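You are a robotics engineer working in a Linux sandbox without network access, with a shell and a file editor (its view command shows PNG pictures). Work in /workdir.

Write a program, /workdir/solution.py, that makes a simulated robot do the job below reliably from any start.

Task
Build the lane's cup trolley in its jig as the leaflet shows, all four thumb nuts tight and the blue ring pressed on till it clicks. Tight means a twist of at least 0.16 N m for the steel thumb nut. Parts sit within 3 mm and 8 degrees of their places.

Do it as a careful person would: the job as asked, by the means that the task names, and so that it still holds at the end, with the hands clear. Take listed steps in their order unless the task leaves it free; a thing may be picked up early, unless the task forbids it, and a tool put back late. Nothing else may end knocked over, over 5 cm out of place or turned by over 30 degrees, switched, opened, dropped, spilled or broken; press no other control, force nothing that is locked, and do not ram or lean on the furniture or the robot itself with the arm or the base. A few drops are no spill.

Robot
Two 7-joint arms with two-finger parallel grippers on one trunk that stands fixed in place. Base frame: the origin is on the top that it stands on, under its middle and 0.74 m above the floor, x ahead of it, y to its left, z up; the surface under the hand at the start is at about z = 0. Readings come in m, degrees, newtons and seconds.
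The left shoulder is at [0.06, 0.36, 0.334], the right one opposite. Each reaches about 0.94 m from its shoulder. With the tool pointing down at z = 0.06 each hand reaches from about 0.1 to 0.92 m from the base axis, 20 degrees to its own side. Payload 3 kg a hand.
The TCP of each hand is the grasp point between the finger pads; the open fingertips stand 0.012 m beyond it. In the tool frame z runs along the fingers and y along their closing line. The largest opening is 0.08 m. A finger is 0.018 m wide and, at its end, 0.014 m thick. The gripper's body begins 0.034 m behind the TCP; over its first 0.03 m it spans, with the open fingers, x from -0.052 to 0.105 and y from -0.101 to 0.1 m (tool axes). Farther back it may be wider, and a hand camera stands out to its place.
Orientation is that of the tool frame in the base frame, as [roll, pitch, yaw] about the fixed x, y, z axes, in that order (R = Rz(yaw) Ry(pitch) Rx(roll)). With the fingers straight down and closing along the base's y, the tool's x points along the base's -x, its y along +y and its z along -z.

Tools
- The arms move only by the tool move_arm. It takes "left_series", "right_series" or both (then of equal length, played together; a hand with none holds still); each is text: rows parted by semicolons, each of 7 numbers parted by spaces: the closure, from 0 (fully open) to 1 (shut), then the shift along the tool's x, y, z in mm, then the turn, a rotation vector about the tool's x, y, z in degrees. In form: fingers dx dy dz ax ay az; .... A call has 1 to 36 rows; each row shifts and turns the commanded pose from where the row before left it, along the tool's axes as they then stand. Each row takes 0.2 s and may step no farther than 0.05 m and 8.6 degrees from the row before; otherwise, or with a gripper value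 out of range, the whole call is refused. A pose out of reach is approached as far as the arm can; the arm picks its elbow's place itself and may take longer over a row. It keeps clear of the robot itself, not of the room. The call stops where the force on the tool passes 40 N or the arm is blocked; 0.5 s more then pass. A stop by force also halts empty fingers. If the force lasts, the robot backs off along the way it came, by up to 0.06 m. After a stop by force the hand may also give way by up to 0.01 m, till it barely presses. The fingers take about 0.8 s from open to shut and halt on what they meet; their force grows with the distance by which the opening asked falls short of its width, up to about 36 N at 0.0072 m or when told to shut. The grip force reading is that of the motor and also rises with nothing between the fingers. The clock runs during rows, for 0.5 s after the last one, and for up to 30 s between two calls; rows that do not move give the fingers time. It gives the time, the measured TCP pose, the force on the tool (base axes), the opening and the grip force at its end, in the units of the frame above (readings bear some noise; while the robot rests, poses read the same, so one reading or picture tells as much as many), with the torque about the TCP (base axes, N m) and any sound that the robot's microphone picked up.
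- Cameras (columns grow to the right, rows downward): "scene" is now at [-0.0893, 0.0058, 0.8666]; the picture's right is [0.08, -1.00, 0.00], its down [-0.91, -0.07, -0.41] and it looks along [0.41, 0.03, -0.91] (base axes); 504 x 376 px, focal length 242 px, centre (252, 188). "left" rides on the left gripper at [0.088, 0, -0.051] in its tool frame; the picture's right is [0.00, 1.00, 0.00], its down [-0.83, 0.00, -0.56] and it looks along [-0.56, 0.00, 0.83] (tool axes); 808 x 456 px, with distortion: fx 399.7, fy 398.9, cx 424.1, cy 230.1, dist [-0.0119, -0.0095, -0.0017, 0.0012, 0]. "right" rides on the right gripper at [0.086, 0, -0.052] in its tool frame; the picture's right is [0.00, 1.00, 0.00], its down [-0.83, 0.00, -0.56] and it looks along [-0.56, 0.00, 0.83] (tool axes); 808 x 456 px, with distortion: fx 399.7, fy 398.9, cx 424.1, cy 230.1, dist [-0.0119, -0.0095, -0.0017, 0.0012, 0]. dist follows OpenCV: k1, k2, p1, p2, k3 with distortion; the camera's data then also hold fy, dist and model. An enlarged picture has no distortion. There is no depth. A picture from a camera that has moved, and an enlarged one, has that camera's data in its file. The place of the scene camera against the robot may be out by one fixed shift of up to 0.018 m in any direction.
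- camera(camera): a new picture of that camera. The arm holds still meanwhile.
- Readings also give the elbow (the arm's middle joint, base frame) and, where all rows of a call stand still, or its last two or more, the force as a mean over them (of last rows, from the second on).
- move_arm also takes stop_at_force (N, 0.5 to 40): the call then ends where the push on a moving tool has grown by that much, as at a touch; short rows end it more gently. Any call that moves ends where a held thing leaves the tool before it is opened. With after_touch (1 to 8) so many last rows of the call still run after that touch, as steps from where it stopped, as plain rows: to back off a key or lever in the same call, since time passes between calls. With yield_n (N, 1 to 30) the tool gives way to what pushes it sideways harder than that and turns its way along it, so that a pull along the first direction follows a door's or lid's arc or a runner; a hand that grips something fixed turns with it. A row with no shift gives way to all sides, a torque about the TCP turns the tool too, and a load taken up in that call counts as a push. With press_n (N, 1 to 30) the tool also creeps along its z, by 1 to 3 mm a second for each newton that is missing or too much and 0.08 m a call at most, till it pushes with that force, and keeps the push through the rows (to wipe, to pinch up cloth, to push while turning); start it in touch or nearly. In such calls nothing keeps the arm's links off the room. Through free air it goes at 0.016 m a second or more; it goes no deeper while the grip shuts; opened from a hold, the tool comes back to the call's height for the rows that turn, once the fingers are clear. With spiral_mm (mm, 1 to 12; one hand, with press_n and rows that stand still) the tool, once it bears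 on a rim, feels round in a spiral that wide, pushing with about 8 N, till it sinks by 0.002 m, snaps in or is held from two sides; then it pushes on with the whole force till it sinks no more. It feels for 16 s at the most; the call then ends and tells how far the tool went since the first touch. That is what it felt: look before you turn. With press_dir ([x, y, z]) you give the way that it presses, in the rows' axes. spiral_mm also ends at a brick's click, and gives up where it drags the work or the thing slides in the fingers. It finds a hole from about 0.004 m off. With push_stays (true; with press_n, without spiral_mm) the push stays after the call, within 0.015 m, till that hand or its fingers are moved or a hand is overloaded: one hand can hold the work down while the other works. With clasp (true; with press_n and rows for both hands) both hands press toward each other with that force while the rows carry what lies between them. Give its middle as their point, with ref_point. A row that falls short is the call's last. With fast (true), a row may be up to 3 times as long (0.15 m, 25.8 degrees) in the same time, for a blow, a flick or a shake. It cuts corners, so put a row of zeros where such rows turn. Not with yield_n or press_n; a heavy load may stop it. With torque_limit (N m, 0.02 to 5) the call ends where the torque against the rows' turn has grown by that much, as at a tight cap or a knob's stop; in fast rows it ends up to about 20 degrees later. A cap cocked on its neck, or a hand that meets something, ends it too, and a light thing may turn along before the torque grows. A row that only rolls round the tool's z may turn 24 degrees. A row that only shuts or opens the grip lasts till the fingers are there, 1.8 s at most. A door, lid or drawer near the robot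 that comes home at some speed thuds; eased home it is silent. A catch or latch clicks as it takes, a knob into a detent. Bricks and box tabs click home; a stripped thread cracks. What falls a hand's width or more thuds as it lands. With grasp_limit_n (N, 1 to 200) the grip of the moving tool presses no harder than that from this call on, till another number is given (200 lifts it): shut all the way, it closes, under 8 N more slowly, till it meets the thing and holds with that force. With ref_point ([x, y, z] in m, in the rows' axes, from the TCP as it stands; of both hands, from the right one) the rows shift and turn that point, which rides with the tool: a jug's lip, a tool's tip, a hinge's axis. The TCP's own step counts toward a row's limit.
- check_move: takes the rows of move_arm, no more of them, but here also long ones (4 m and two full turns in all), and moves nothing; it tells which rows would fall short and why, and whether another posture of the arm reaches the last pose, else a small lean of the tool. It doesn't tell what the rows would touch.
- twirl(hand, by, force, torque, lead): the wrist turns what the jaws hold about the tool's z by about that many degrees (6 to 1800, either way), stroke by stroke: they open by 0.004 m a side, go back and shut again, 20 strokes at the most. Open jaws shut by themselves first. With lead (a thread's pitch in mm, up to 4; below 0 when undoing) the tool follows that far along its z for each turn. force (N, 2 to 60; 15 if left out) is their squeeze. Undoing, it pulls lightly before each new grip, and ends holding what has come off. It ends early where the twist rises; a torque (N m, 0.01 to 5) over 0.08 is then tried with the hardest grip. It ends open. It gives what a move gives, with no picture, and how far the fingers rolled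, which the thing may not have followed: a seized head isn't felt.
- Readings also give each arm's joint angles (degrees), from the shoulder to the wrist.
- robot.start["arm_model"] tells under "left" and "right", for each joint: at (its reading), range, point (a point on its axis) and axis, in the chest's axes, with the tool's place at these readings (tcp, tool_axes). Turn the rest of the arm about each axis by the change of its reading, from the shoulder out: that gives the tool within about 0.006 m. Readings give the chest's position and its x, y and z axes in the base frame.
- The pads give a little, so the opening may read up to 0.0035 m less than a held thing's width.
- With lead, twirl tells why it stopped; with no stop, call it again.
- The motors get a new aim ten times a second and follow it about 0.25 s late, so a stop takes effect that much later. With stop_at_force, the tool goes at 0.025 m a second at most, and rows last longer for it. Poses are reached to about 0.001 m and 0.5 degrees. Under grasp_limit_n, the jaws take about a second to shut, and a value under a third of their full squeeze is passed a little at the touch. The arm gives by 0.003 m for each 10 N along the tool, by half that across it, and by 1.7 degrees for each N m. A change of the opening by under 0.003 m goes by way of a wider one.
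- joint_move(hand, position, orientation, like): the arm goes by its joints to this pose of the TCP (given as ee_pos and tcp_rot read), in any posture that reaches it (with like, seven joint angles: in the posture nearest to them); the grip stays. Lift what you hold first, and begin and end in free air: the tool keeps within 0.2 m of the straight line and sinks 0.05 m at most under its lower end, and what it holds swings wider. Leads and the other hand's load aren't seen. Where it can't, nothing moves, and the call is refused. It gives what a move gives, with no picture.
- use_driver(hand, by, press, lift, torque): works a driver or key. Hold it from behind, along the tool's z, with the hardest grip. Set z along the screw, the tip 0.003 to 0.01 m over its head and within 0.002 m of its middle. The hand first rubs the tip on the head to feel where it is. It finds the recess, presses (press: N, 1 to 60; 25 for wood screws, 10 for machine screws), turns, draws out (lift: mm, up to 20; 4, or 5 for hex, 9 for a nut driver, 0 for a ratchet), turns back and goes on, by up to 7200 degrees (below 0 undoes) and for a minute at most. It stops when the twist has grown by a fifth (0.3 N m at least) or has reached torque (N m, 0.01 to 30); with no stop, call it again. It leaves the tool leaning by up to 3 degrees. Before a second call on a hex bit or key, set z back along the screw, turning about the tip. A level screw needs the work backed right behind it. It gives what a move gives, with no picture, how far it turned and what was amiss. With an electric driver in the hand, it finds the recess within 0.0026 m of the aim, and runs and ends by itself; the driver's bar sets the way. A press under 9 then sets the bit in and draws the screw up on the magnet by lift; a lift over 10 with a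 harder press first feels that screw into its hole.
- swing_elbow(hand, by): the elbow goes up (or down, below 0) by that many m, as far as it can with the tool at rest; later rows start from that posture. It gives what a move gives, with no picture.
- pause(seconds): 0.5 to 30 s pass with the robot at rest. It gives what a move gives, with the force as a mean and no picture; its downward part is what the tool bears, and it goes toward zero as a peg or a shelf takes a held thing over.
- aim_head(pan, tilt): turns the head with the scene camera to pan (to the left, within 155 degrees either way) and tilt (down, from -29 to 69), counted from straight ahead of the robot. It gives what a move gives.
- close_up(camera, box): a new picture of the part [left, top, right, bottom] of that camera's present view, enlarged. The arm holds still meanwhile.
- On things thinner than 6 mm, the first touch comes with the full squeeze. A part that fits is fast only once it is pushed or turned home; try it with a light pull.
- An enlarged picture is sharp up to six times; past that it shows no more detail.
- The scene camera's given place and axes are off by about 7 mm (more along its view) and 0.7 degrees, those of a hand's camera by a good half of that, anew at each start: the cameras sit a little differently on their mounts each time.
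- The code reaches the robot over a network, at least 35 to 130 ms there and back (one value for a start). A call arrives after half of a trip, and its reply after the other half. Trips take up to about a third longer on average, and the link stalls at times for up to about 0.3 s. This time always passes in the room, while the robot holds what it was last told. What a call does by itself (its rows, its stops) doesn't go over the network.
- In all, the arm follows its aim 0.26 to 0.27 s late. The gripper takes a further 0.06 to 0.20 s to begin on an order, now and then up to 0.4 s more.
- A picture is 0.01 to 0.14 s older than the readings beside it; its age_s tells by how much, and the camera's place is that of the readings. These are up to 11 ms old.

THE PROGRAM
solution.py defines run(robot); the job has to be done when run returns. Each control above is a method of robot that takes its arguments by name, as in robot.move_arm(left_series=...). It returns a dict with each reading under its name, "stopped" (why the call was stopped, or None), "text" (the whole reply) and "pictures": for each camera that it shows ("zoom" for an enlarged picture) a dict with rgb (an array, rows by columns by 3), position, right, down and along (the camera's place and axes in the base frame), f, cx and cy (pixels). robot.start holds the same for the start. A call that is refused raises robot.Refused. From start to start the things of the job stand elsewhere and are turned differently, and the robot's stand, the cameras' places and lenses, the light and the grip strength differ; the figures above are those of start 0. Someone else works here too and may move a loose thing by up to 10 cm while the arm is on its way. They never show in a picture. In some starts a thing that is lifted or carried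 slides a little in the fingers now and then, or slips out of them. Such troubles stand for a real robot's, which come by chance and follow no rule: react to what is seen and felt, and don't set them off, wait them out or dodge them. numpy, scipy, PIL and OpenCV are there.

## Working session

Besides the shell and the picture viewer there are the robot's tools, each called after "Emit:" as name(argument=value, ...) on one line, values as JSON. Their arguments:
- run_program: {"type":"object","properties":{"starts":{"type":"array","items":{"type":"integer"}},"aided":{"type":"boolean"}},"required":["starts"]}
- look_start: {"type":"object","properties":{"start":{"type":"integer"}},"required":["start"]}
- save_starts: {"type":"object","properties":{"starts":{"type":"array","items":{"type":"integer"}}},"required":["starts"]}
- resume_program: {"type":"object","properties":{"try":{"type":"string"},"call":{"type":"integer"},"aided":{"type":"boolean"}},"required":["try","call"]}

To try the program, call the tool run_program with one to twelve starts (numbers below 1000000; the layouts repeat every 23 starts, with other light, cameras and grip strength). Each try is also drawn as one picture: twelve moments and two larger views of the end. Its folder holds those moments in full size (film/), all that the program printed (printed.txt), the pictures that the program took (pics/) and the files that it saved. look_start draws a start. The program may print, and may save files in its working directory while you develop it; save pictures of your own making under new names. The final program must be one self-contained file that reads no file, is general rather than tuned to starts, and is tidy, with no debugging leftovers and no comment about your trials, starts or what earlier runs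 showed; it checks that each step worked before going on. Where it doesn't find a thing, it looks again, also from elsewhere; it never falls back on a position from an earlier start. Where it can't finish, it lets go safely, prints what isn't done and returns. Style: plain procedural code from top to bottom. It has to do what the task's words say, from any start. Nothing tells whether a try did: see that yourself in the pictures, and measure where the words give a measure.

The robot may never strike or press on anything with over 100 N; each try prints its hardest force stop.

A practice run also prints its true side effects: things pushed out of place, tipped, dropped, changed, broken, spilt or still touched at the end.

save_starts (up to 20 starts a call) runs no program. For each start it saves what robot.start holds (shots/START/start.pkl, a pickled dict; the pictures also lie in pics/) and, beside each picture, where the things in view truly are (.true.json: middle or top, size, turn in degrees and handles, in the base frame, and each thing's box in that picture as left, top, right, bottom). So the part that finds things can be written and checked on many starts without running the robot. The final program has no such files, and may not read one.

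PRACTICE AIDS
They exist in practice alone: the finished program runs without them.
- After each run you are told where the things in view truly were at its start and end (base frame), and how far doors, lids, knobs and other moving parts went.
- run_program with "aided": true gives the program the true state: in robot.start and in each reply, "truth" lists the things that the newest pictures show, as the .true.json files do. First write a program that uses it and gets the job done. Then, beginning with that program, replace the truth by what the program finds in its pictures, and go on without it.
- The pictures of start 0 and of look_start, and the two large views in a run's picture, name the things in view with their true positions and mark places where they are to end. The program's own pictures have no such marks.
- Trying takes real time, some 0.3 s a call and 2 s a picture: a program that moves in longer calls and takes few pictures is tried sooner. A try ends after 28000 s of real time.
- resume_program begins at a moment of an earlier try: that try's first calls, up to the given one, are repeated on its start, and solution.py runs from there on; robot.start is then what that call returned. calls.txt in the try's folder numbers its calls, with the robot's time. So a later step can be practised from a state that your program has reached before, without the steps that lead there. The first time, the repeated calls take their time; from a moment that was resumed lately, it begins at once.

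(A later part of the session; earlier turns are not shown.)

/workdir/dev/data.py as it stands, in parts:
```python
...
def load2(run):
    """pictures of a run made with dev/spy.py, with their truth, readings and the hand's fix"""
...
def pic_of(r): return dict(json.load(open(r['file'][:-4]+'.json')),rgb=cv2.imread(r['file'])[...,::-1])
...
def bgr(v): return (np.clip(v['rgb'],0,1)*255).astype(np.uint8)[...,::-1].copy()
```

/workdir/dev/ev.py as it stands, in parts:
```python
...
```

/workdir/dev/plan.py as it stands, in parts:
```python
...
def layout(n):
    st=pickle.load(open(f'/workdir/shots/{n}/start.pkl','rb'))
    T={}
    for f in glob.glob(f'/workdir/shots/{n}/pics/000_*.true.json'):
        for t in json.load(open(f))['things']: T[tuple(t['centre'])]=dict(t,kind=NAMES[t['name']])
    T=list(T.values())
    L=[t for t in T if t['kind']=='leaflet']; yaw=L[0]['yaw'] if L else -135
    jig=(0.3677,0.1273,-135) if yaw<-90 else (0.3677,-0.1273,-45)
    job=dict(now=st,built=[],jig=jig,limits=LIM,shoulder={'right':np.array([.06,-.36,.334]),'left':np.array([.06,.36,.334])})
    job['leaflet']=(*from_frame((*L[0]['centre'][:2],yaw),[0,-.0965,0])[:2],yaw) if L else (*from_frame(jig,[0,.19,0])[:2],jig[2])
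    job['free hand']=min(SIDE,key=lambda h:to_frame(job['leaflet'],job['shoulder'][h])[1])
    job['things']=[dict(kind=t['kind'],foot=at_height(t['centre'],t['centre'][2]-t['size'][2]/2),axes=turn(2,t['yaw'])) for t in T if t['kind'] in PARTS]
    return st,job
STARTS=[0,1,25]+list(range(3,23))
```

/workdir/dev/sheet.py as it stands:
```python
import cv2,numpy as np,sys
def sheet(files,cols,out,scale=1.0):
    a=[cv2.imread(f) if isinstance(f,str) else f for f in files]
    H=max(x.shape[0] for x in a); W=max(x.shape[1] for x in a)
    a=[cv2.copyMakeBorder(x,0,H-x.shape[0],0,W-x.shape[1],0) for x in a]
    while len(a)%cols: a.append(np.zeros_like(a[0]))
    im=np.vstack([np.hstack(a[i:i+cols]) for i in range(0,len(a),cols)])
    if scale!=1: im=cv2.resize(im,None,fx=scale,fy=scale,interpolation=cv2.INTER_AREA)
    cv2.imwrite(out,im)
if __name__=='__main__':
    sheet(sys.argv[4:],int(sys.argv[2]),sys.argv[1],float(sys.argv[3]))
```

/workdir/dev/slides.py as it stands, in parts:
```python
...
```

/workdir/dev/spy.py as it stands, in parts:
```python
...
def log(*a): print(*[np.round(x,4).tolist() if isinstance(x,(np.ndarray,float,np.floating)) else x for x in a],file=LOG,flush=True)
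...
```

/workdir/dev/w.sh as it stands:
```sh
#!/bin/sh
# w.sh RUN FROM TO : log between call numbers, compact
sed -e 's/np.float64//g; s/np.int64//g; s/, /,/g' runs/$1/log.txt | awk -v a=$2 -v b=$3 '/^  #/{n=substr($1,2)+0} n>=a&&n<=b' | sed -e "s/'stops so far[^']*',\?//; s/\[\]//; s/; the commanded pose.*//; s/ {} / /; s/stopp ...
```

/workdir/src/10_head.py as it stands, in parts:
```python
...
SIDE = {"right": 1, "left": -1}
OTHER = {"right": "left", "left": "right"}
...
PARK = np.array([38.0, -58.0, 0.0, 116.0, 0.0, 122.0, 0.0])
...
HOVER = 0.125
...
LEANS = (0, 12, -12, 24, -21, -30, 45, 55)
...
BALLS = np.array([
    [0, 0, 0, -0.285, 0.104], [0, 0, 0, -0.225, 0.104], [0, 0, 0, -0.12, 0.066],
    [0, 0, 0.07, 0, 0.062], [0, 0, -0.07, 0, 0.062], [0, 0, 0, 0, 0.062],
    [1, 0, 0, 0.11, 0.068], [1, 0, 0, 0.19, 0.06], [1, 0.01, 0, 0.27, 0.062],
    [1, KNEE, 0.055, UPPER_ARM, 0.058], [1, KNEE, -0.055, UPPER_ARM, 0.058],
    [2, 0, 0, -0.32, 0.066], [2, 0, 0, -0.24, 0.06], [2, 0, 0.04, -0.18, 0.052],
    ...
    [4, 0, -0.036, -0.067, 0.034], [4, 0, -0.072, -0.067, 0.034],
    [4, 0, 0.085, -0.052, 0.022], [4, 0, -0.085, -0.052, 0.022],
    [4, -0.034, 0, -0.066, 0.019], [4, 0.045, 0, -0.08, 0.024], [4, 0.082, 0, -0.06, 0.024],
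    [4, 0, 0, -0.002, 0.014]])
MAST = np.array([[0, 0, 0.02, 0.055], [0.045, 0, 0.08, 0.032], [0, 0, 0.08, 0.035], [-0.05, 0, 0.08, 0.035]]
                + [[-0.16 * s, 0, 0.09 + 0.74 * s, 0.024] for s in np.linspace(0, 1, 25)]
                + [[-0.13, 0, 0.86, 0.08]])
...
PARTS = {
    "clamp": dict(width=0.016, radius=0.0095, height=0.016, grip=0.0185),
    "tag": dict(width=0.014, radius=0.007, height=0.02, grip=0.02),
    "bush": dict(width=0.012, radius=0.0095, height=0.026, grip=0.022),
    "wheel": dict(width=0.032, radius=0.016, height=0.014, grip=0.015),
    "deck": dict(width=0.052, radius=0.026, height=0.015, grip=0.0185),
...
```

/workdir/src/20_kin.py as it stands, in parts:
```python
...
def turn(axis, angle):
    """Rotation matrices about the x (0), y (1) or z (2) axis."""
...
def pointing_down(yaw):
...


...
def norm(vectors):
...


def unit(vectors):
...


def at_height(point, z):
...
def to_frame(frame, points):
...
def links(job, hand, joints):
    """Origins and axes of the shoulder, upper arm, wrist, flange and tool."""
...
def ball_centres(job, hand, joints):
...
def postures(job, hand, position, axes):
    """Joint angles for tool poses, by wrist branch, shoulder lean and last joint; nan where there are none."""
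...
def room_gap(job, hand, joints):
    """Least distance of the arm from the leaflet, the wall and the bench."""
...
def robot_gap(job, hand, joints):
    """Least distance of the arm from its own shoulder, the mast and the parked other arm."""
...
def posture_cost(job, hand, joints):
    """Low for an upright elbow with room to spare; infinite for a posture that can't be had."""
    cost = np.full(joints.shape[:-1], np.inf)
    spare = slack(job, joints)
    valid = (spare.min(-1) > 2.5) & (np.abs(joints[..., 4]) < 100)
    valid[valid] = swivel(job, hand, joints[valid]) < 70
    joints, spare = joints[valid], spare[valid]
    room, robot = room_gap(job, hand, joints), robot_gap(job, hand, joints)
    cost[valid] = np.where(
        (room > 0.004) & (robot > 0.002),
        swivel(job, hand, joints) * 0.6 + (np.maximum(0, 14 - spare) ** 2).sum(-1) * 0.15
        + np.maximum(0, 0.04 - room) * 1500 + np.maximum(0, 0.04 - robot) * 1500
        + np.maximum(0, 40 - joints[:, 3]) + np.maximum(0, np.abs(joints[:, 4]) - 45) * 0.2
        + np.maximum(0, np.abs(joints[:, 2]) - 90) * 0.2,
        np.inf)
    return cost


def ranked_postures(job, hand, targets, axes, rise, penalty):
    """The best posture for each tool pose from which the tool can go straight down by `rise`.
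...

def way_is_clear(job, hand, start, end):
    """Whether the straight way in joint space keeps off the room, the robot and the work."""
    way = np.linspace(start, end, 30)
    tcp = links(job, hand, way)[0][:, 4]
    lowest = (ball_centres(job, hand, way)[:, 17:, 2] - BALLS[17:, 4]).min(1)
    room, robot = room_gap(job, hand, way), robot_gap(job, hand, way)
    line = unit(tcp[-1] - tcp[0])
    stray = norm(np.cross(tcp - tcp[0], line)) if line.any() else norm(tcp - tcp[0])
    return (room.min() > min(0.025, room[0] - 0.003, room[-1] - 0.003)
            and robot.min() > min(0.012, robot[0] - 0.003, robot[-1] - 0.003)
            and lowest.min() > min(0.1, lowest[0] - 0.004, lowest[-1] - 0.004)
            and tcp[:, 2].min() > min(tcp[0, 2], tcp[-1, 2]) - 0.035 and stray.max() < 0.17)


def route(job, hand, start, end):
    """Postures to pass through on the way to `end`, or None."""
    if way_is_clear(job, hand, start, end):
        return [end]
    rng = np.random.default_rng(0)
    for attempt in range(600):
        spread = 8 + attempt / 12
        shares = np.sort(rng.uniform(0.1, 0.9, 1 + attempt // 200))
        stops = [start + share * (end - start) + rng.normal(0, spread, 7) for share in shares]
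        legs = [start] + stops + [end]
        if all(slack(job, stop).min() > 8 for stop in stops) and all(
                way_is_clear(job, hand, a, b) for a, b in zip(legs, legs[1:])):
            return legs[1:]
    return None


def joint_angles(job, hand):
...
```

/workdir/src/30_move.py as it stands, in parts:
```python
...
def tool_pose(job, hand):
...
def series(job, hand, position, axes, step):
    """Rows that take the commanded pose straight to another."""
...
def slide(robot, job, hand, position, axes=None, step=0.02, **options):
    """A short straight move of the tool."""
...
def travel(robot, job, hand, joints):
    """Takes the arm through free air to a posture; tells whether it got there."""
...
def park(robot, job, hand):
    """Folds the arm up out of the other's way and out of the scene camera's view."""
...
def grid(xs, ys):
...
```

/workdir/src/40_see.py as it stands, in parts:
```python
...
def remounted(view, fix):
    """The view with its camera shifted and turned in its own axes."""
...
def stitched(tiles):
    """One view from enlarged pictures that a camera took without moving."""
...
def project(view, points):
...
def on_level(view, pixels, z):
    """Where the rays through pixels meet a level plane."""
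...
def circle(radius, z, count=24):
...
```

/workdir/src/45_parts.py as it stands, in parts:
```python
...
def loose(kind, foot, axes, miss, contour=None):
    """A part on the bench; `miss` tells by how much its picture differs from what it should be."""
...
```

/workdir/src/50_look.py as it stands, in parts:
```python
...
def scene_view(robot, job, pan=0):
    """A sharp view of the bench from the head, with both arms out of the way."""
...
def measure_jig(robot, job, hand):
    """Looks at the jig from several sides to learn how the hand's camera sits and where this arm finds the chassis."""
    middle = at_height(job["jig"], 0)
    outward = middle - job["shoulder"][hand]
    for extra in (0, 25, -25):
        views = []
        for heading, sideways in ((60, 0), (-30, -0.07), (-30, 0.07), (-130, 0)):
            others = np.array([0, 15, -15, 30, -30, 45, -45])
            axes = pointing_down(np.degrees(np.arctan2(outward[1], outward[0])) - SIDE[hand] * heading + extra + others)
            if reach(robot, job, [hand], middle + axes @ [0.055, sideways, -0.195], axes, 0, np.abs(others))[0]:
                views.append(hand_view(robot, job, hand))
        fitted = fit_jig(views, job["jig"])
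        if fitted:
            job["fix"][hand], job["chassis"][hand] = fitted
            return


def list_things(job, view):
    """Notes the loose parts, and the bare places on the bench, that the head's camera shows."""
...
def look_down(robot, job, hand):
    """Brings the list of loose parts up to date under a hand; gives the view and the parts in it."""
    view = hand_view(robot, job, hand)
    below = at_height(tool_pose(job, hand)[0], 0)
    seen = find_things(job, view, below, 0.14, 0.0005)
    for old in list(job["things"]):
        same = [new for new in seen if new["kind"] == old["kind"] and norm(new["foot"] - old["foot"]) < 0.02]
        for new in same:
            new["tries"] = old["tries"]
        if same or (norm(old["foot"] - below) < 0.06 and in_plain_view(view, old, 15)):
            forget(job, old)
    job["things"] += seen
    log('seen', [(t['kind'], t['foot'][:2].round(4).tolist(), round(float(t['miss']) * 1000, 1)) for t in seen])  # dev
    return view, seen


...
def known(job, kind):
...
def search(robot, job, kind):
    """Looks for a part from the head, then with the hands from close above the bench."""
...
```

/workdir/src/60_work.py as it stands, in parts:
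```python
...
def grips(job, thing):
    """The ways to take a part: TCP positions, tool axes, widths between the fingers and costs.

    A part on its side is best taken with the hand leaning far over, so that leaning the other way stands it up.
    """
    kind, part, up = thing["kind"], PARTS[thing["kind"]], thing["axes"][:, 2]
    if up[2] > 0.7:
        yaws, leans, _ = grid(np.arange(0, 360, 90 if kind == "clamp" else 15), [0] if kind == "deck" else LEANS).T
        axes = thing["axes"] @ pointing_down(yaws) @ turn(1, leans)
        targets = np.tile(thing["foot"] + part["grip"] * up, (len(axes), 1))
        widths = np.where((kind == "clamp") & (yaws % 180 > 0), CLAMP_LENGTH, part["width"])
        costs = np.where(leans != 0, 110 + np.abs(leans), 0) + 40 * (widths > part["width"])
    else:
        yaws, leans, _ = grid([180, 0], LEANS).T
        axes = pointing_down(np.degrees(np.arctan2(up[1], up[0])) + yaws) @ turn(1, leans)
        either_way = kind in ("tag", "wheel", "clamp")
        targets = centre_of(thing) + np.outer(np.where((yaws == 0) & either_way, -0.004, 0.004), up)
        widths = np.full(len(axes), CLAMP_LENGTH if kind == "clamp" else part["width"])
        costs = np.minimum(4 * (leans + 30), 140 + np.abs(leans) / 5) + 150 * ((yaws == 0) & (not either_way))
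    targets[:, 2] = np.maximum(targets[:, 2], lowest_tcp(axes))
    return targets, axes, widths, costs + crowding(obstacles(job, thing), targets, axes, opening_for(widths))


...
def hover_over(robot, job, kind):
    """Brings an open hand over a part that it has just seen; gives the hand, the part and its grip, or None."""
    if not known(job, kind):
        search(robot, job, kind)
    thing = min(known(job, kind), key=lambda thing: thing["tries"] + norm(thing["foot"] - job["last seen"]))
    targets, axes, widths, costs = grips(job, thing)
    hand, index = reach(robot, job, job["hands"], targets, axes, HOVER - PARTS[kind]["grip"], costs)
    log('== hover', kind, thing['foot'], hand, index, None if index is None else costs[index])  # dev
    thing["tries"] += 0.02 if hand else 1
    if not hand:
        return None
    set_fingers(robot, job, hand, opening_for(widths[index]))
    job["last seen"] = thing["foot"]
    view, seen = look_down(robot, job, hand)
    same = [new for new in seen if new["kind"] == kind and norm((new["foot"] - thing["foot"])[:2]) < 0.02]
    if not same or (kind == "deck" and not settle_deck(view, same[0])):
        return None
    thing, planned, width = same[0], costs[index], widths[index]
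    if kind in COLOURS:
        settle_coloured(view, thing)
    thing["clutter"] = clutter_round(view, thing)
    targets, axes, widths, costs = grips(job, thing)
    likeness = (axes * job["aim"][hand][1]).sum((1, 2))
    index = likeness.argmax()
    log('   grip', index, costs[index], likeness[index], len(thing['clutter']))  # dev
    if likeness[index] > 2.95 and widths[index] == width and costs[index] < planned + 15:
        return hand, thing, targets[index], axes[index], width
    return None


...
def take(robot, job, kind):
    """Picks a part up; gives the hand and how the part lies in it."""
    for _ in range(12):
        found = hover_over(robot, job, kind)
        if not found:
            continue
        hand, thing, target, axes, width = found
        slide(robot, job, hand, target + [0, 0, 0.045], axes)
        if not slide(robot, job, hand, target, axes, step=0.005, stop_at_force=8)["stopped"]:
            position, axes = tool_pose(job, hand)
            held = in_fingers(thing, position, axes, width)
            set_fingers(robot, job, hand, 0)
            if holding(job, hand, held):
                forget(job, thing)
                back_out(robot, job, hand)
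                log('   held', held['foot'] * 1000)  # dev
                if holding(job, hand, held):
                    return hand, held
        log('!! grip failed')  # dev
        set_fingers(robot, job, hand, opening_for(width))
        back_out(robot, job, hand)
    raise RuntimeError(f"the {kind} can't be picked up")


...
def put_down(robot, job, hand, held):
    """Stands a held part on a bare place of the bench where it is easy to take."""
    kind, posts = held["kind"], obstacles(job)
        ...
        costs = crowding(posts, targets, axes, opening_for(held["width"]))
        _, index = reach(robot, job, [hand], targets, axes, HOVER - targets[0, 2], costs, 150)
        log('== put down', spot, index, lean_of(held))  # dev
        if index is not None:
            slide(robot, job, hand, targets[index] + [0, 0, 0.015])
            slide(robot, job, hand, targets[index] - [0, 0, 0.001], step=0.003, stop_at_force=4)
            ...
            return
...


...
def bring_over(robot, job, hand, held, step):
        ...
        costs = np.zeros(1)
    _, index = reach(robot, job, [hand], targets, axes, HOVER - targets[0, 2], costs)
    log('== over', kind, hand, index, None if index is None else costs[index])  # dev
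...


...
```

View /tmp/v.png

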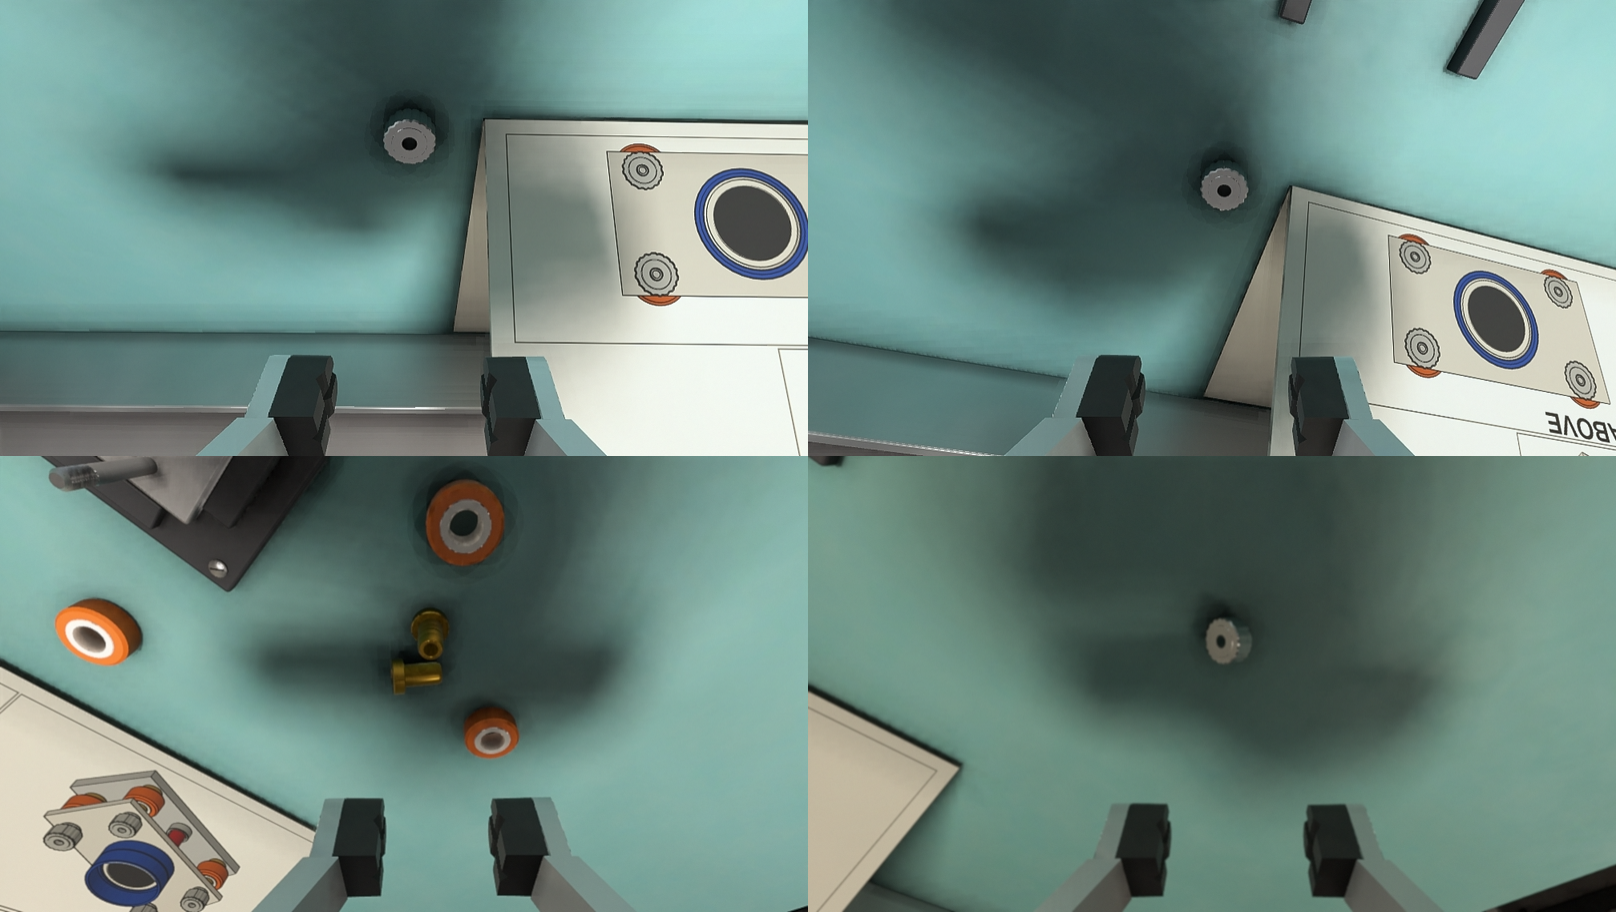

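```bash
cd /workdir
python3 - <<'EOF'
s=open('/workdir/dev/plan.py').read()
s=s.replace("axes=turn(2,t['yaw'])) for t in T if t['kind'] in PARTS]","axes=turn(2,t['yaw']),clutter=np.zeros((0,4)),tries=0) for t in T if t['kind'] in PARTS]\n    job['hands']=[job['free hand'],OTHER[job['free hand']]]; job['now']=dict(st,**{h+'_joint angles':PARK for h in SIDE})")
open('/workdir/dev/plan.py','w').write(s)
EOF
cat > dev/reach.py <<'EOF'
exec(open('/workdir/dev/plan.py').read())
order=['clamp','tag','bush','wheel','deck','nut','ring']
for n in STARTS:
    st,job=layout(n); out=[]; allt=list(job['things'])
    for t in sorted(allt,key=lambda t:order.index(t['kind'])):
        job['things']=[o for o in allt if order.index(o['kind'])>=order.index(t['kind'])]
        rb=min(norm((t['foot']-s)[:2]) for s in job['shoulder'].values()); rm=norm(t['foot'][:2]); u,v,_=to_frame(job['leaflet'],t['foot'])
        if rb>.25 and rm>.17 and v<-.08 and rb<.6: continue
        targets,axes,widths,costs=grips(job,t)
        o=sorted([x for h in job['hands'] for x in ranked_postures(job,h,targets,axes,HOVER-PARTS[t['kind']]['grip'],costs)],key=lambda x:x[0])
        if not o or o[0][0]>90: out.append(f"{t['kind']}({t['foot'][0]:.3f},{t['foot'][1]:.3f}) b{rb:.3f} m{rm:.3f} v{v:.2f} "+(f"c{o[0][0]:.0f}{o[0][1][0]}/{len(o)}" if o else 'NONE'))
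    print(n,len(allt),'; '.join(out))
EOF
time python3 dev/reach.py
```

```text
0 13 
1 10 wheel(0.115,0.021) b0.343 m0.117 v-0.28 c188r/30
25 11 
3 14 
4 11 
5 11 
6 11 
7 11 
8 12 
9 15 
10 10 
11 13 
12 11 
13 12 
14 13 nut(0.176,0.276) b0.143 m0.327 v-0.43 c182r/36
15 12 nut(0.108,-0.025) b0.338 m0.111 v-0.27 c186l/62
16 10 
17 13 
18 12 
19 10 
20 14 
21 8 
22 11 
real	1m56.286s
user	1m36.511s
sys	0m19.508s
```

```bash
cd /workdir; for s in 14 1 12; do echo == $s; grep -E "^(==|things|seen|   grip|  CHECK|!!)" runs/028_start$s/log.txt | tail -n 22 | sed 's/np.float64//g; s/, /,/g' | cut -c1-130 | uniq -c | head -9; done
```

```text
== 14
      1 == hover nut [0.1758,0.2761,0.0] left 183 165.0
      1 seen []
      1 == hover nut [0.1758,0.2761,0.0] left 183 165.0
      1 seen []
      1 == hover nut [0.1758,0.2761,0.0] left 183 165.0
      1 seen []
      1 == hover nut [0.1758,0.2761,0.0] left 183 165.0
      1 seen []
      1 == hover nut [0.1758,0.2761,0.0] left 183 165.0
== 1
      1 == hover bush [0.1229,-0.2186,0.0102] right 7 151.0
      1 seen []
      1 == hover bush [0.1229,-0.2186,0.0102] right 7 151.0
      1 seen []
      1 == hover bush [0.1229,-0.2186,0.0102] right 7 151.0
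      1 seen []
      1 == hover bush [0.1229,-0.2186,0.0102] right 7 151.0
      1 seen []
      1 == hover bush [0.1229,-0.2186,0.0102] right 7 151.0
== 12
      1 == over nut left 0 0.0
      1 == hover nut [0.5153,0.0906,0.0] left 152 8.1
      1 seen [('nut',[0.5157,0.0908],0.8)]
      1    grip 152 8.1 3.0 0
      1 == over nut left 0 0.0
      1 things [('ring',[0.227,0.013],0.8)]
      1 things [('ring',[0.229,0.014],0.9)]
      1 things [('ring',[0.224,0.013],0.9)]
      1 seen []
```

```bash
cd /workdir; for s in 14 1 12; do echo == $s; grep -E "^(==|things|seen|   grip|   stand|  CHECK|!!)" runs/028_start$s/log.txt | sed 's/np.float64//g; s/, /,/g' | cut -c1-130 | awk '/hover nut .0.17|hover bush .0.12|hover nut .0.08|hover nut .0.09/{f=1} f' | head -7; done
cat > /tmp/a.py <<'EOF'
exec(open('dev/data.py').read())
ims=[]
R=load2('runs/028_start14'); ims+=[cv2.imread(r['file']) for r in R[-1:]]
R=load2('runs/028_start1'); X=[r for r in R if r['cam']!='scene']; ims+=[cv2.imread(r['file']) for r in (X[-12],X[-1])]
R=load2('runs/028_start12'); X=[r for r in R if r['cam']=='scene'][:6]
v=stitched([pic_of(r) for r in X]); p=project(v,np.array([.088,.008,0])).astype(int); print(p,v['rgb'].shape); im=bgr(v); cv2.circle(im,tuple(p.tolist()),40,(0,0,255),1); y=min(p[1]-228,im.shape[0]-456); ims.append(im[y:y+456,p[0]-404:p[0]+404])
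ims=[cv2.resize(i,(808,456)) for i in ims]
cv2.imwrite('/tmp/v.png',np.vstack([np.hstack(ims[:2]),np.hstack(ims[2:4])]))
EOF
python3 /tmp/a.py
```

```text
== 14
== hover nut [0.1796,-0.076,0.0] left 8 0.0
seen [('nut',[0.1788,-0.0758],0.4)]
   grip 8 0.0 3.0 21
== over nut left 0 0.0
== hover nut [0.1758,0.2761,0.0] left 183 165.0
seen []
== hover nut [0.1758,0.2761,0.0] left 183 165.0
== 1
== hover bush [0.1227,-0.227,0.0] left 148 131.0
seen [('bush',[0.2398,-0.2232],0.7),('bush',[0.1233,-0.2259],0.8)]
   standing 0.7524 lying 0.5277 270.2379
   grip 12 186.0 3.0 0
== hover bush [0.1232,-0.2185,0.0102] right 7 151.0
seen []
== hover bush [0.1232,-0.2185,0.0102] right 7 151.0
== 12
== hover nut [0.175,0.0563,0.0] left 96 0.7215
seen [('nut',[0.1767,0.0564],1.1)]
   grip 96 1.8753 3.0 0
== over nut left 0 0.0
== hover nut [0.2871,0.1551,0.0] left 168 8.1
seen [('nut',[0.2884,0.156],2.1)]
   grip 168 8.1 3.0 304
[646 584] (713, 1310, 3)
```

View /tmp/v.png

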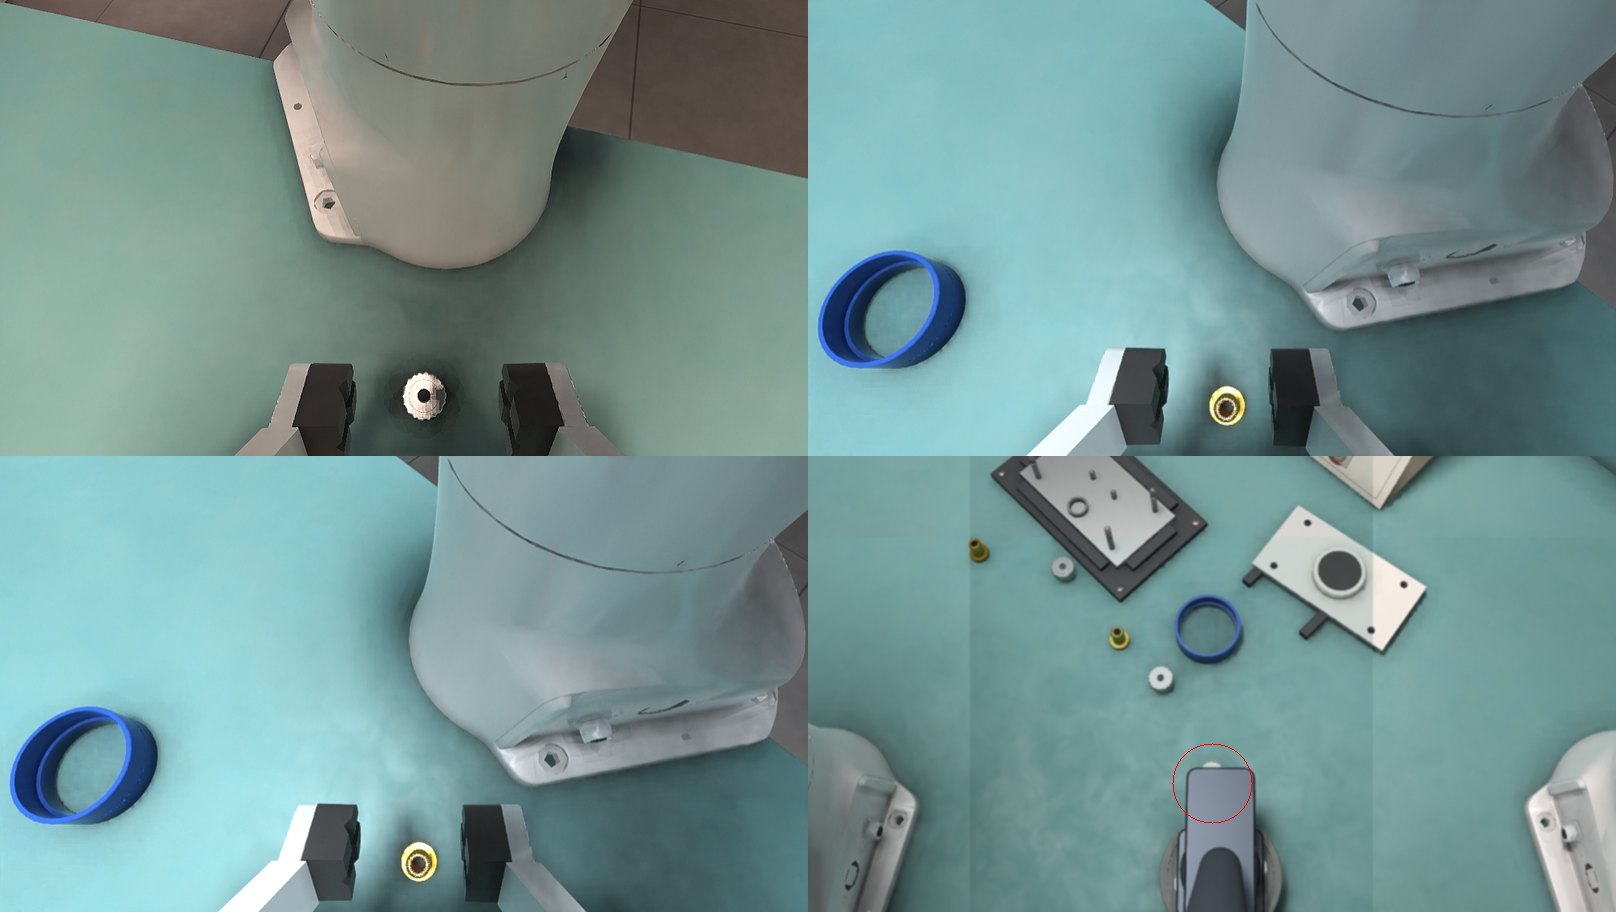

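```bash
cd /workdir; cat > /tmp/a.py <<'EOF'
import re,glob
for d in ['9','10','7','14','5']:
    L=open(f'runs/028_start{d}/log.txt').read().split('\n'); kind=''
    for i,l in enumerate(L):
        if l.startswith('== over'): kind=l.split()[2]
        if 'lowered' in l and kind=='nut':
            out=[]
            for m in L[i-1:i+40]:
                if 'proof' in m or '!!' in m: break
                if 'torque_limit' in m or 'stop_at' in m:
                    z=float(re.search(r'\[[-\d.]+, [-\d.]+, ([\d.]+)\]',m).group(1)); w=float(re.search(r' w ([\d.]+)',m).group(1))
                    out.append(f'{z*1000:.1f}/{w*1000:.1f}'+('S' if 'stopped' in m else ''))
            print(d,l.split()[1],*out)
EOF
python3 /tmp/a.py
```

```text
9 0.0575 73.0/22.0S 72.8/22.1 72.3/21.9 69.6/21.3 69.3/21.3 68.6/21.6 67.1/22.2 66.2/21.9 65.0/21.9 63.9/21.6 62.9/21.8S 61.9/22.1S
9 0.0586 72.0/21.7S 71.7/22.0 71.3/21.5 69.7/21.7 68.5/21.8 67.4/21.7 65.9/21.8 64.5/21.6 64.8/21.9 63.3/21.6 62.7/21.3S 63.0/21.1S
9 0.0587 73.2/21.9S 72.5/22.5 70.8/21.6 70.0/21.7 68.7/21.7 67.9/21.7 66.4/21.6 65.3/21.7 64.1/21.9 62.7/21.9 62.5/21.7S 62.6/21.2S
9 0.0521 66.1/21.5S 65.3/21.6 63.5/21.6 63.1/21.8 62.0/22.3 60.9/22.5 61.1/21.7 61.1/21.7 61.5/22.0 61.5/21.7S 59.9/22.2S
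10 0.0527 67.2/22.1S 68.1/22.2 66.9/21.7 65.9/21.7 64.3/22.5 64.1/22.0 63.2/21.6 63.0/22.3 63.5/22.3 64.5/21.4S 63.5/21.4S
10 0.0563 70.6/22.1S 71.3/22.3 69.4/21.7 68.6/22.1 67.4/22.2 67.1/21.6 65.2/22.4 64.1/22.4 63.1/21.7 62.6/21.7 63.3/21.5S 63.4/21.9S
10 0.0528 67.5/21.3S 67.0/21.8 65.3/22.5 64.9/22.2 63.0/21.7 61.8/22.2 62.8/22.5 61.9/21.8 62.0/21.6 62.2/21.6S 62.3/22.2S
10 0.0572 71.5/21.4S 69.8/21.7 69.5/21.9 67.9/22.3 67.0/21.8 64.8/21.3 64.7/21.8 63.5/21.4 62.7/21.5 61.2/22.3 61.3/22.1S 61.0/21.1S
7 0.0571 71.3/22.0S 72.1/22.0 69.8/22.5 68.4/22.3 68.0/21.7 67.1/22.4 66.4/22.5 64.0/21.9 63.2/21.5 62.7/22.2 62.7/22.5S 62.5/21.7S
7 0.0523 67.5/21.2S 67.1/21.6 66.5/21.8 65.1/21.5 63.4/21.7 62.8/21.6 63.0/21.7 62.2/21.6 62.5/22.0 63.4/21.6S 62.7/21.9S
7 0.0588 72.2/22.2S 72.3/22.9 72.2/19.3 70.2/18.8 68.7/18.8 68.6/18.7 67.0/18.9 65.6/18.7 64.3/18.8 62.9/18.8 63.5/18.9 63.4/18.8 63.4/18.7 63.4/18.8 63.6/19.0 64.0/19.0 63.1/18.9 63.9/18.7 63.4/18.8
7 0.0565 72.2/22.1S 73.1/22.2 71.8/21.9 70.6/21.6 69.6/21.7 68.1/21.4 67.6/21.8 66.1/21.8 65.1/21.8 63.8/21.3 63.6/21.9S 63.1/21.4S
14 0.0532 67.4/21.4S 67.2/21.7 65.7/22.5 64.0/22.3 62.8/21.6 61.7/22.4 62.2/22.2 62.2/21.5 61.6/22.4 61.4/21.5S 61.9/21.4S
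14 0.0527 67.8/21.9S 67.6/22.3 66.9/21.5 65.3/22.5 64.3/22.1 63.7/21.6 63.9/22.2 63.7/22.3 63.2/21.6 63.7/21.3S 63.1/22.0S
14 0.058 73.2/22.0S 73.3/22.3 71.7/22.2 70.1/21.3 69.3/22.0 67.9/22.1 67.8/21.7 65.8/22.4 65.4/22.2 64.0/21.5 63.7/21.7S 62.6/22.4S
5 0.0523 68.0/21.7S 67.0/21.8 65.7/22.0 65.2/21.8 63.6/21.8 62.1/21.9 61.7/21.9 61.6/21.8 61.3/22.0 62.0/22.0S 63.0/21.5S
5 0.0521 67.1/22.1S 68.4/21.5 67.1/21.8 66.2/21.5 64.6/21.9 63.0/22.0 64.0/21.5 64.0/21.8 63.6/21.6 63.3/21.7S 63.9/21.3S
5 0.0574 71.9/22.4S 72.8/22.3 69.8/21.5 68.8/22.0 67.7/21.5 67.1/21.6 65.7/21.4 64.7/21.6 64.0/21.6 61.9/21.6 62.0/22.0S 62.2/21.5S
5 0.0523 66.3/21.6S 66.1/21.5 65.5/21.9 64.4/21.7 63.4/21.6 63.0/21.6 62.8/21.7 63.0/21.8 63.1/21.5 62.1/21.9S 62.0/21.4S
```

```bash
cd /workdir; cat > /tmp/a.py <<'EOF'
exec(open('dev/data.py').read())
ims=[]
for run in ('12','4','10','1'):
    R=load2('runs/028_start'+run)
    for r in R:
        if r['cam']=='scene': continue
        p=pic_of(r); 
        v=dict(place=np.array(p['position']),axes=np.array([p['right'],p['down'],p['along']]).T,f=p['f'],centre=np.array([p['cx'],p['cy']]))
        v=remounted(v,r['fix'])
        q=project(v,np.array([.06,0,.08]))
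        if 60<q[0]<750 and 30<q[1]<380 and norm(v['place']-[.06,0,.08])<.35:
            im=cv2.imread(r['file'])
            for z in (.05,.1):
                pts=project(v,np.array([[.07,.02,z],[.07,-.02,z],[0,-.02,z],[0,.02,z]])).astype(np.int32); cv2.polylines(im,[pts],True,(0,0,255) if z<.06 else (255,0,0),1)
            cv2.polylines(im,[project(v,circle(.047,0)).astype(np.int32)],True,(0,255,255),1)
            cv2.putText(im,f"{run} {r['n']} {v['place'].round(2)}",(5,20),0,.6,(0,0,255),1); ims.append(im)
print(len(ims)); ims=(ims+[ims[0]*0]*4)[:4]
cv2.imwrite('/tmp/v.png',np.vstack([np.hstack(ims[:2]),np.hstack(ims[2:4])]))
EOF
python3 /tmp/a.py
```

```text
3
```

View /tmp/v.png

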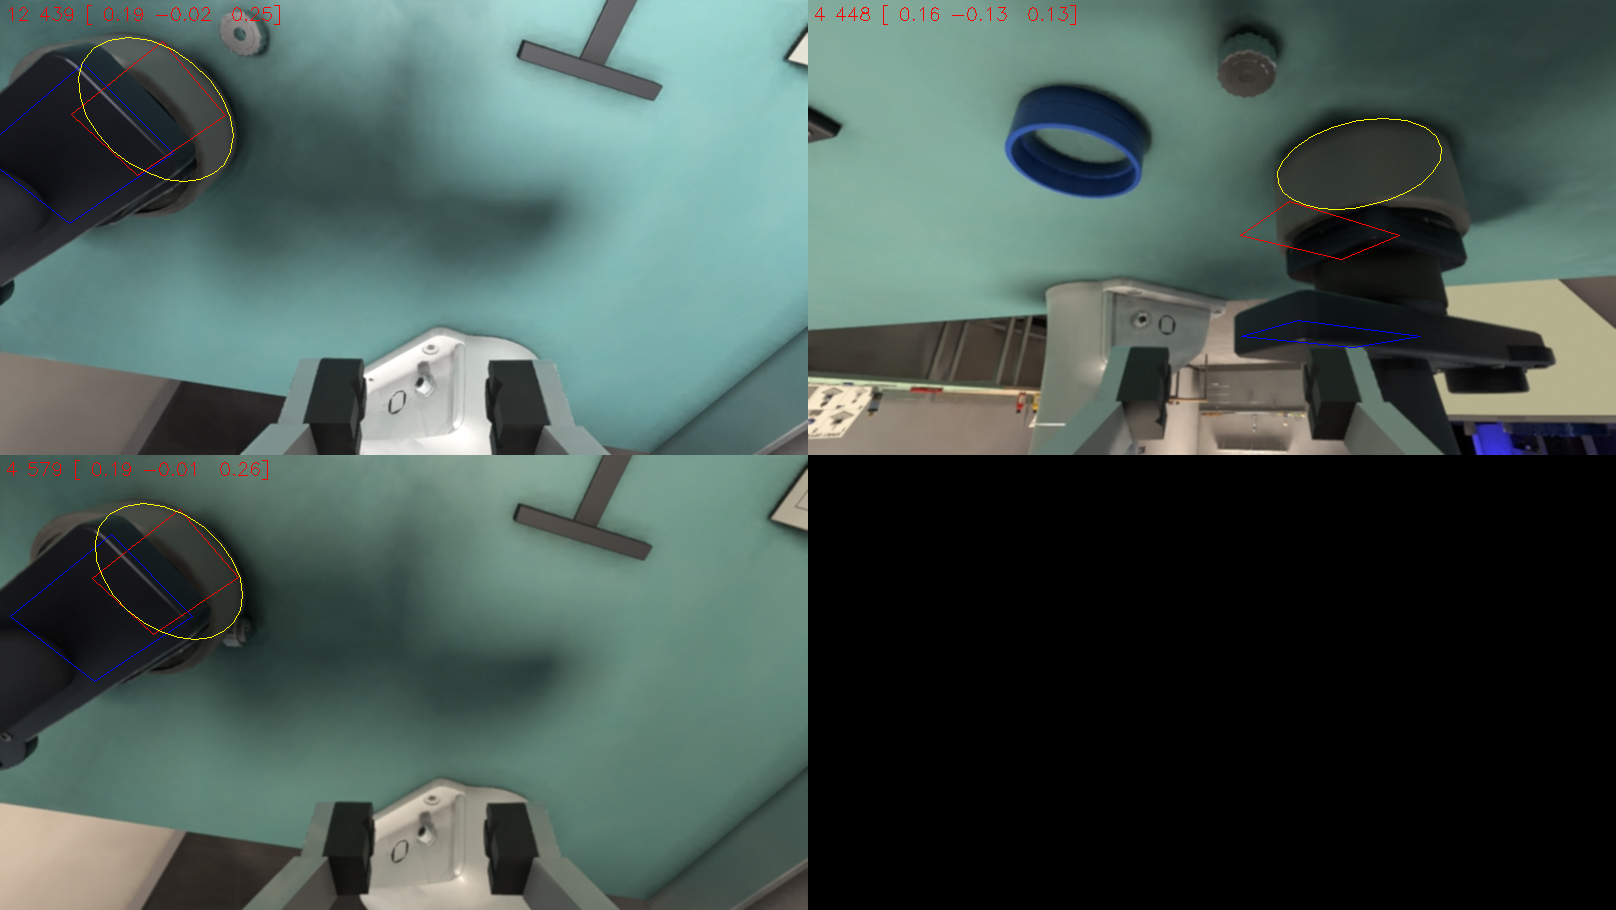

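```bash
cd /workdir; cp -r src /workdir/dev/src_028; cat > dev/ed.py <<'EOF'
def ed(name,*pairs):
    import glob
    f=glob.glob('/workdir/src/'+name+'*')[0]; s=open(f).read()
    for a,b in zip(pairs[::2],pairs[1::2]):
        assert s.count(a)==1,(name,s.count(a),a[:60]); s=s.replace(a,b)
    open(f,'w').write(s)
def fn(name,func,new):
    """replace a whole top-level function"""
    import glob,re
    f=glob.glob('/workdir/src/'+name+'*')[0]; s=open(f).read()
    m=re.search(r'^def '+func+r'\(.*?(?=^\S|\Z)',s.replace('\ndef '+func+'(','\ndef '+func+'(',1),re.S|re.M)
    i=m.start(); j=re.search(r'\n\n\n(?=\S)|\n*\Z',s[i:]).start()+i
    s=s[:i]+new.strip('\n')+s[j:] if new else s[:i]+s[j:].lstrip('\n'); open(f,'w').write(s)
EOF
cat > /tmp/e.py <<'EOF'
exec(open('/workdir/dev/ed.py').read())
ed('10','''    [4, 0, 0.085, -0.052, 0.022], [4, 0, -0.085, -0.052, 0.022],
''','''    [4, 0.014, 0.089, -0.046, 0.016], [4, 0.014, -0.089, -0.046, 0.016],
    [4, -0.014, 0.089, -0.046, 0.016], [4, -0.014, -0.089, -0.046, 0.016],
''','''MAST = np.array([[0, 0, 0.02, 0.055], [0.045, 0, 0.08, 0.032], [0, 0, 0.08, 0.035], [-0.05, 0, 0.08, 0.035]]
''','''MAST = np.array([[0, 0, 0.015, 0.052], [0, 0, 0.055, 0.04]]
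                + [[x, y, 0.095, 0.014] for x in np.linspace(-0.07, 0.063, 8) for y in (-0.011, 0.011)]
''','"clamp": dict(width=0.016, radius=0.0095, height=0.016, grip=0.0185)','"clamp": dict(width=0.016, radius=0.0095, height=0.016, grip=0.02)')
fn('20','ranked_postures','''
def drawn_back(position, axes, height=HOVER):
    """Where the TCP comes to a height when it leaves midway between straight up and straight back."""
    way = [0, 0, 1] - axes[..., 2]
    return position + way * np.maximum(0, height - position[..., 2:]) / way[..., 2:]


def ranked_postures(job, hand, targets, axes, penalty):
    """The best posture for each tool pose from which the tool can go straight down to it.

    Gives (cost, hand, index of the pose, joint angles before going down), best first.
    """
    allowed = np.flatnonzero(np.isfinite(penalty))
    targets, axes = targets[allowed], axes[allowed]
    if not len(allowed):
        return []
    starts = drawn_back(targets, axes)
    high = postures(job, hand, starts, axes)
    cost = posture_cost(job, hand, high)
    for stage in ((starts + targets) / 2, targets):
        low = postures(job, hand, stage, axes)
        crossed = np.abs(low[:, :, ::-1] - high).sum(-1) < np.abs(low - high).sum(-1)
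        low = np.where(crossed[..., None], low[:, :, ::-1], low)
        low[~np.isfinite(cost)] = np.nan
        cost = np.maximum(cost, posture_cost(job, hand, low))
    cost = cost + 0.04 * np.nan_to_num(np.abs(high - joint_angles(job, hand)).sum(-1))
    cost, high = cost.reshape(len(allowed), -1), high.reshape(len(allowed), -1, 7)
    options = [(cost[i, k] + penalty[allowed[i]], hand, allowed[i], high[i, k]) for i, k in enumerate(cost.argmin(1))]
    return sorted((option for option in options if np.isfinite(option[0])), key=lambda option: option[0])
''')
fn('20','way_is_clear','''
def clearances(job, hand, joints):
    """The arm's distances from the room and from the robot, and the hand's height over the bench."""
    lowest = (ball_centres(job, hand, joints)[:, 17:, 2] - BALLS[17:, 4]).min(1)
    return np.array([room_gap(job, hand, joints).min(), robot_gap(job, hand, joints).min(), lowest.min()])


def way_is_clear(job, hand, start, end, least):
    """Whether the straight way in joint space keeps the least clearances and near the tool's straight line."""
    way = np.linspace(start, end, 30)
    tcp = links(job, hand, way)[0][:, 4]
    line = unit(tcp[-1] - tcp[0])
    stray = norm(np.cross(tcp - tcp[0], line)) if line.any() else norm(tcp - tcp[0])
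    return (tcp[:, 2].min() > min(tcp[0, 2], tcp[-1, 2]) - 0.035 and stray.max() < 0.17
            and (clearances(job, hand, way) > least).all())
''')
ed('20','''    if way_is_clear(job, hand, start, end):
''','''    least = np.minimum([0.025, 0.012, 0.1], clearances(job, hand, np.array([start, end])) - 0.004)
    if way_is_clear(job, hand, start, end, least):
''','way_is_clear(job, hand, a, b) for','way_is_clear(job, hand, a, b, least) for','(room > 0.004) & (robot > 0.002)','(room > 0.006) & (robot > 0.001)')
fn('30','back_out','''
def back_out(robot, job, hand):
    """Draws the tool back to the height at which it travels."""
    position, axes = job["aim"][hand]
    if position[2] < HOVER - 0.002:
        slide(robot, job, hand, drawn_back(position, axes))
''')
fn('30','reach','''
def reach(robot, job, hands, targets, axes, penalty, limit=np.inf):
    """Brings a hand over the handiest of the tool poses; gives the hand and the pose's index."""
    targets, failed = np.broadcast_to(targets, (len(axes), 3)), []
    options = [(cost + 25 * (hand != hands[0]), hand, index, joints)
               for hand in hands for cost, _, index, joints in ranked_postures(job, hand, targets, axes, penalty)]
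    for cost, hand, index, joints in sorted(options, key=lambda option: option[0]):
        if cost > limit or len(failed) > 10:
            break
        if any(hand == tried and np.trace(axes[index].T @ near) > 2.85 for tried, near in failed):
            continue
        park(robot, job, OTHER[hand])
        back_out(robot, job, hand)
        if travel(robot, job, hand, joints):
            rows = series(job, hand, targets[index], axes[index], 0.02)
            if targets[index, 2] > HOVER or "every row is in reach" in robot.check_move(**{hand + "_series": rows})["text"]:
                return hand, index
        failed.append((hand, axes[index]))
    return None, None
''')
ed('50','axes, 0, np.abs(others))','axes, np.abs(others))')
fn('50','search','''
def look_at(robot, job, spot, yaw):
    """Points a hand's camera at a spot, if possible looking along a yaw; gives the hand, or None."""
    others = np.arange(-180, 180, 15.0)
    axes = pointing_down(yaw + others)
    return reach(robot, job, job["hands"], spot + axes @ [0.03, 0, -0.15], axes, np.abs(others), 250)[0]


def search(robot, job, kind):
    """Looks for a part from the head, then with the hands, beginning where the robot is in the head's way."""
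    list_things(job, scene_view(robot, job))
    corners = [((0.09, 0, 0), 180), ((0.03, 0.1, 0), -130), ((0.03, -0.1, 0), 130)]
    spots = [(spot, 180) for spot in grid([0.2, 0.35, 0.5, 0.65], np.arange(-0.5, 0.55, 0.2))]
    for spot, yaw in corners + sorted(spots, key=lambda spot: norm(spot[0] - job["last seen"])):
        if known(job, kind):
            return
        hand = look_at(robot, job, np.array(spot), yaw)
        if hand:
            look_down(robot, job, hand)
    for pan in (25, -25):
        if not known(job, kind):
            list_things(job, scene_view(robot, job, pan))
    if not known(job, kind):
        raise RuntimeError(f"no {kind} is to be seen")
''')
ed('50','''    below = at_height(tool_pose(job, hand)[0], 0)
''','''    below = on_level(view, view["centre"], 0)
''')
ed('60','axes, HOVER - PARTS[kind]["grip"], costs)','axes, costs)','axes, HOVER - targets[0, 2], costs, 150)','axes, costs, 150)','axes, HOVER - targets[0, 2], costs)','axes, costs)',
'''        targets = np.tile(thing["foot"] + part["grip"] * up, (len(axes), 1))
''','''        targets = thing["foot"] + (part["grip"] - 0.006) * up - 0.006 * axes[:, :, 2]
''','target + [0, 0, 0.045], axes)','drawn_back(target, axes, target[2] + 0.04), axes)','targets[index] + [0, 0, 0.015])','drawn_back(targets[index], axes[index], targets[index, 2] + 0.012))')
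EOF
python3 /tmp/e.py; cat > /tmp/a.py <<'EOF'
exec(open('/workdir/dev/plan.py').read())
st,job=layout(12); job['things']=[]
for kind,p in [('nut',(.088,.008)),('nut',(.075,0)),('nut',(.06,.045)),('nut',(.019,-.06)),('nut',(.176,.276)),('nut',(.16,.29)),('nut',(.18,.37)),('bush',(.123,.227)),('nut',(.06,.23)),('ring',(.073,-.112)),('ring',(.1,0)),('nut',(.332,-.197)),('nut',(.29,-.13)),('nut',(.5,.02))]:
    t=loose(kind,at_height(p,0),np.eye(3),0); job['things']=[t]
    targets,axes,widths,costs=grips(job,t)
    o=sorted([x for h in job['hands'] for x in ranked_postures(job,h,targets,axes,costs)],key=lambda x:x[0])
    print(kind,p,len(o),[(round(c),h[0],(i//len(LEANS))*15,LEANS[i%len(LEANS)]) for c,h,i,j in o[:4]])
EOF
python3 /tmp/a.py | sed 's/np.int64//g'
```

```text
nut (0.088, 0.008) 11 [(232, 'l', (315), 55), (234, 'l', (330), 55), (234, 'r', (30), 55), (235, 'r', (15), 55)]
nut (0.075, 0) 0 []
nut (0.06, 0.045) 18 [(205, 'r', (255), -30), (207, 'r', (240), -30), (209, 'r', (225), -30), (213, 'r', (210), -30)]
nut (0.019, -0.06) 6 [(222, 'l', (300), 45), (223, 'l', (315), 45), (227, 'l', (330), 45), (231, 'l', (315), 55)]
nut (0.176, 0.276) 42 [(177, 'r', (165), -30), (178, 'r', (150), -30), (182, 'r', (135), -30), (183, 'r', (165), -21)]
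nut (0.16, 0.29) 10 [(208, 'r', (165), -30), (209, 'r', (150), -30), (213, 'r', (135), -30), (217, 'r', (120), -30)]
nut (0.18, 0.37) 2 [(211, 'r', (180), -30), (213, 'r', (165), -30)]
bush (0.123, 0.227) 37 [(174, 'r', (90), -21), (179, 'r', (105), -30), (180, 'r', (90), -12), (180, 'r', (105), -21)]
nut (0.06, 0.23) 12 [(203, 'r', (105), -21), (207, 'r', (90), -21), (208, 'r', (75), -21), (209, 'r', (120), -21)]
ring (0.073, -0.112) 68 [(59, 'l', (135), 0), (60, 'l', (120), 0), (61, 'l', (105), 0), (61, 'l', (90), 0)]
ring (0.1, 0) 32 [(205, 'r', (225), -30), (205, 'l', (135), -30), (205, 'r', (210), -30), (205, 'l', (150), -30)]
nut (0.332, -0.197) 45 [(62, 'l', (345), 0), (66, 'l', (45), 0), (68, 'r', (345), 0), (69, 'r', (45), 0)]
nut (0.29, -0.13) 166 [(10, 'l', (315), 0), (11, 'l', (345), 0), (11, 'l', (330), 0), (12, 'l', (0), 0)]
nut (0.5, 0.02) 15 [(178, 'l', (315), -12), (182, 'l', (330), -12), (182, 'r', (315), -12), (186, 'r', (330), -12)]
```

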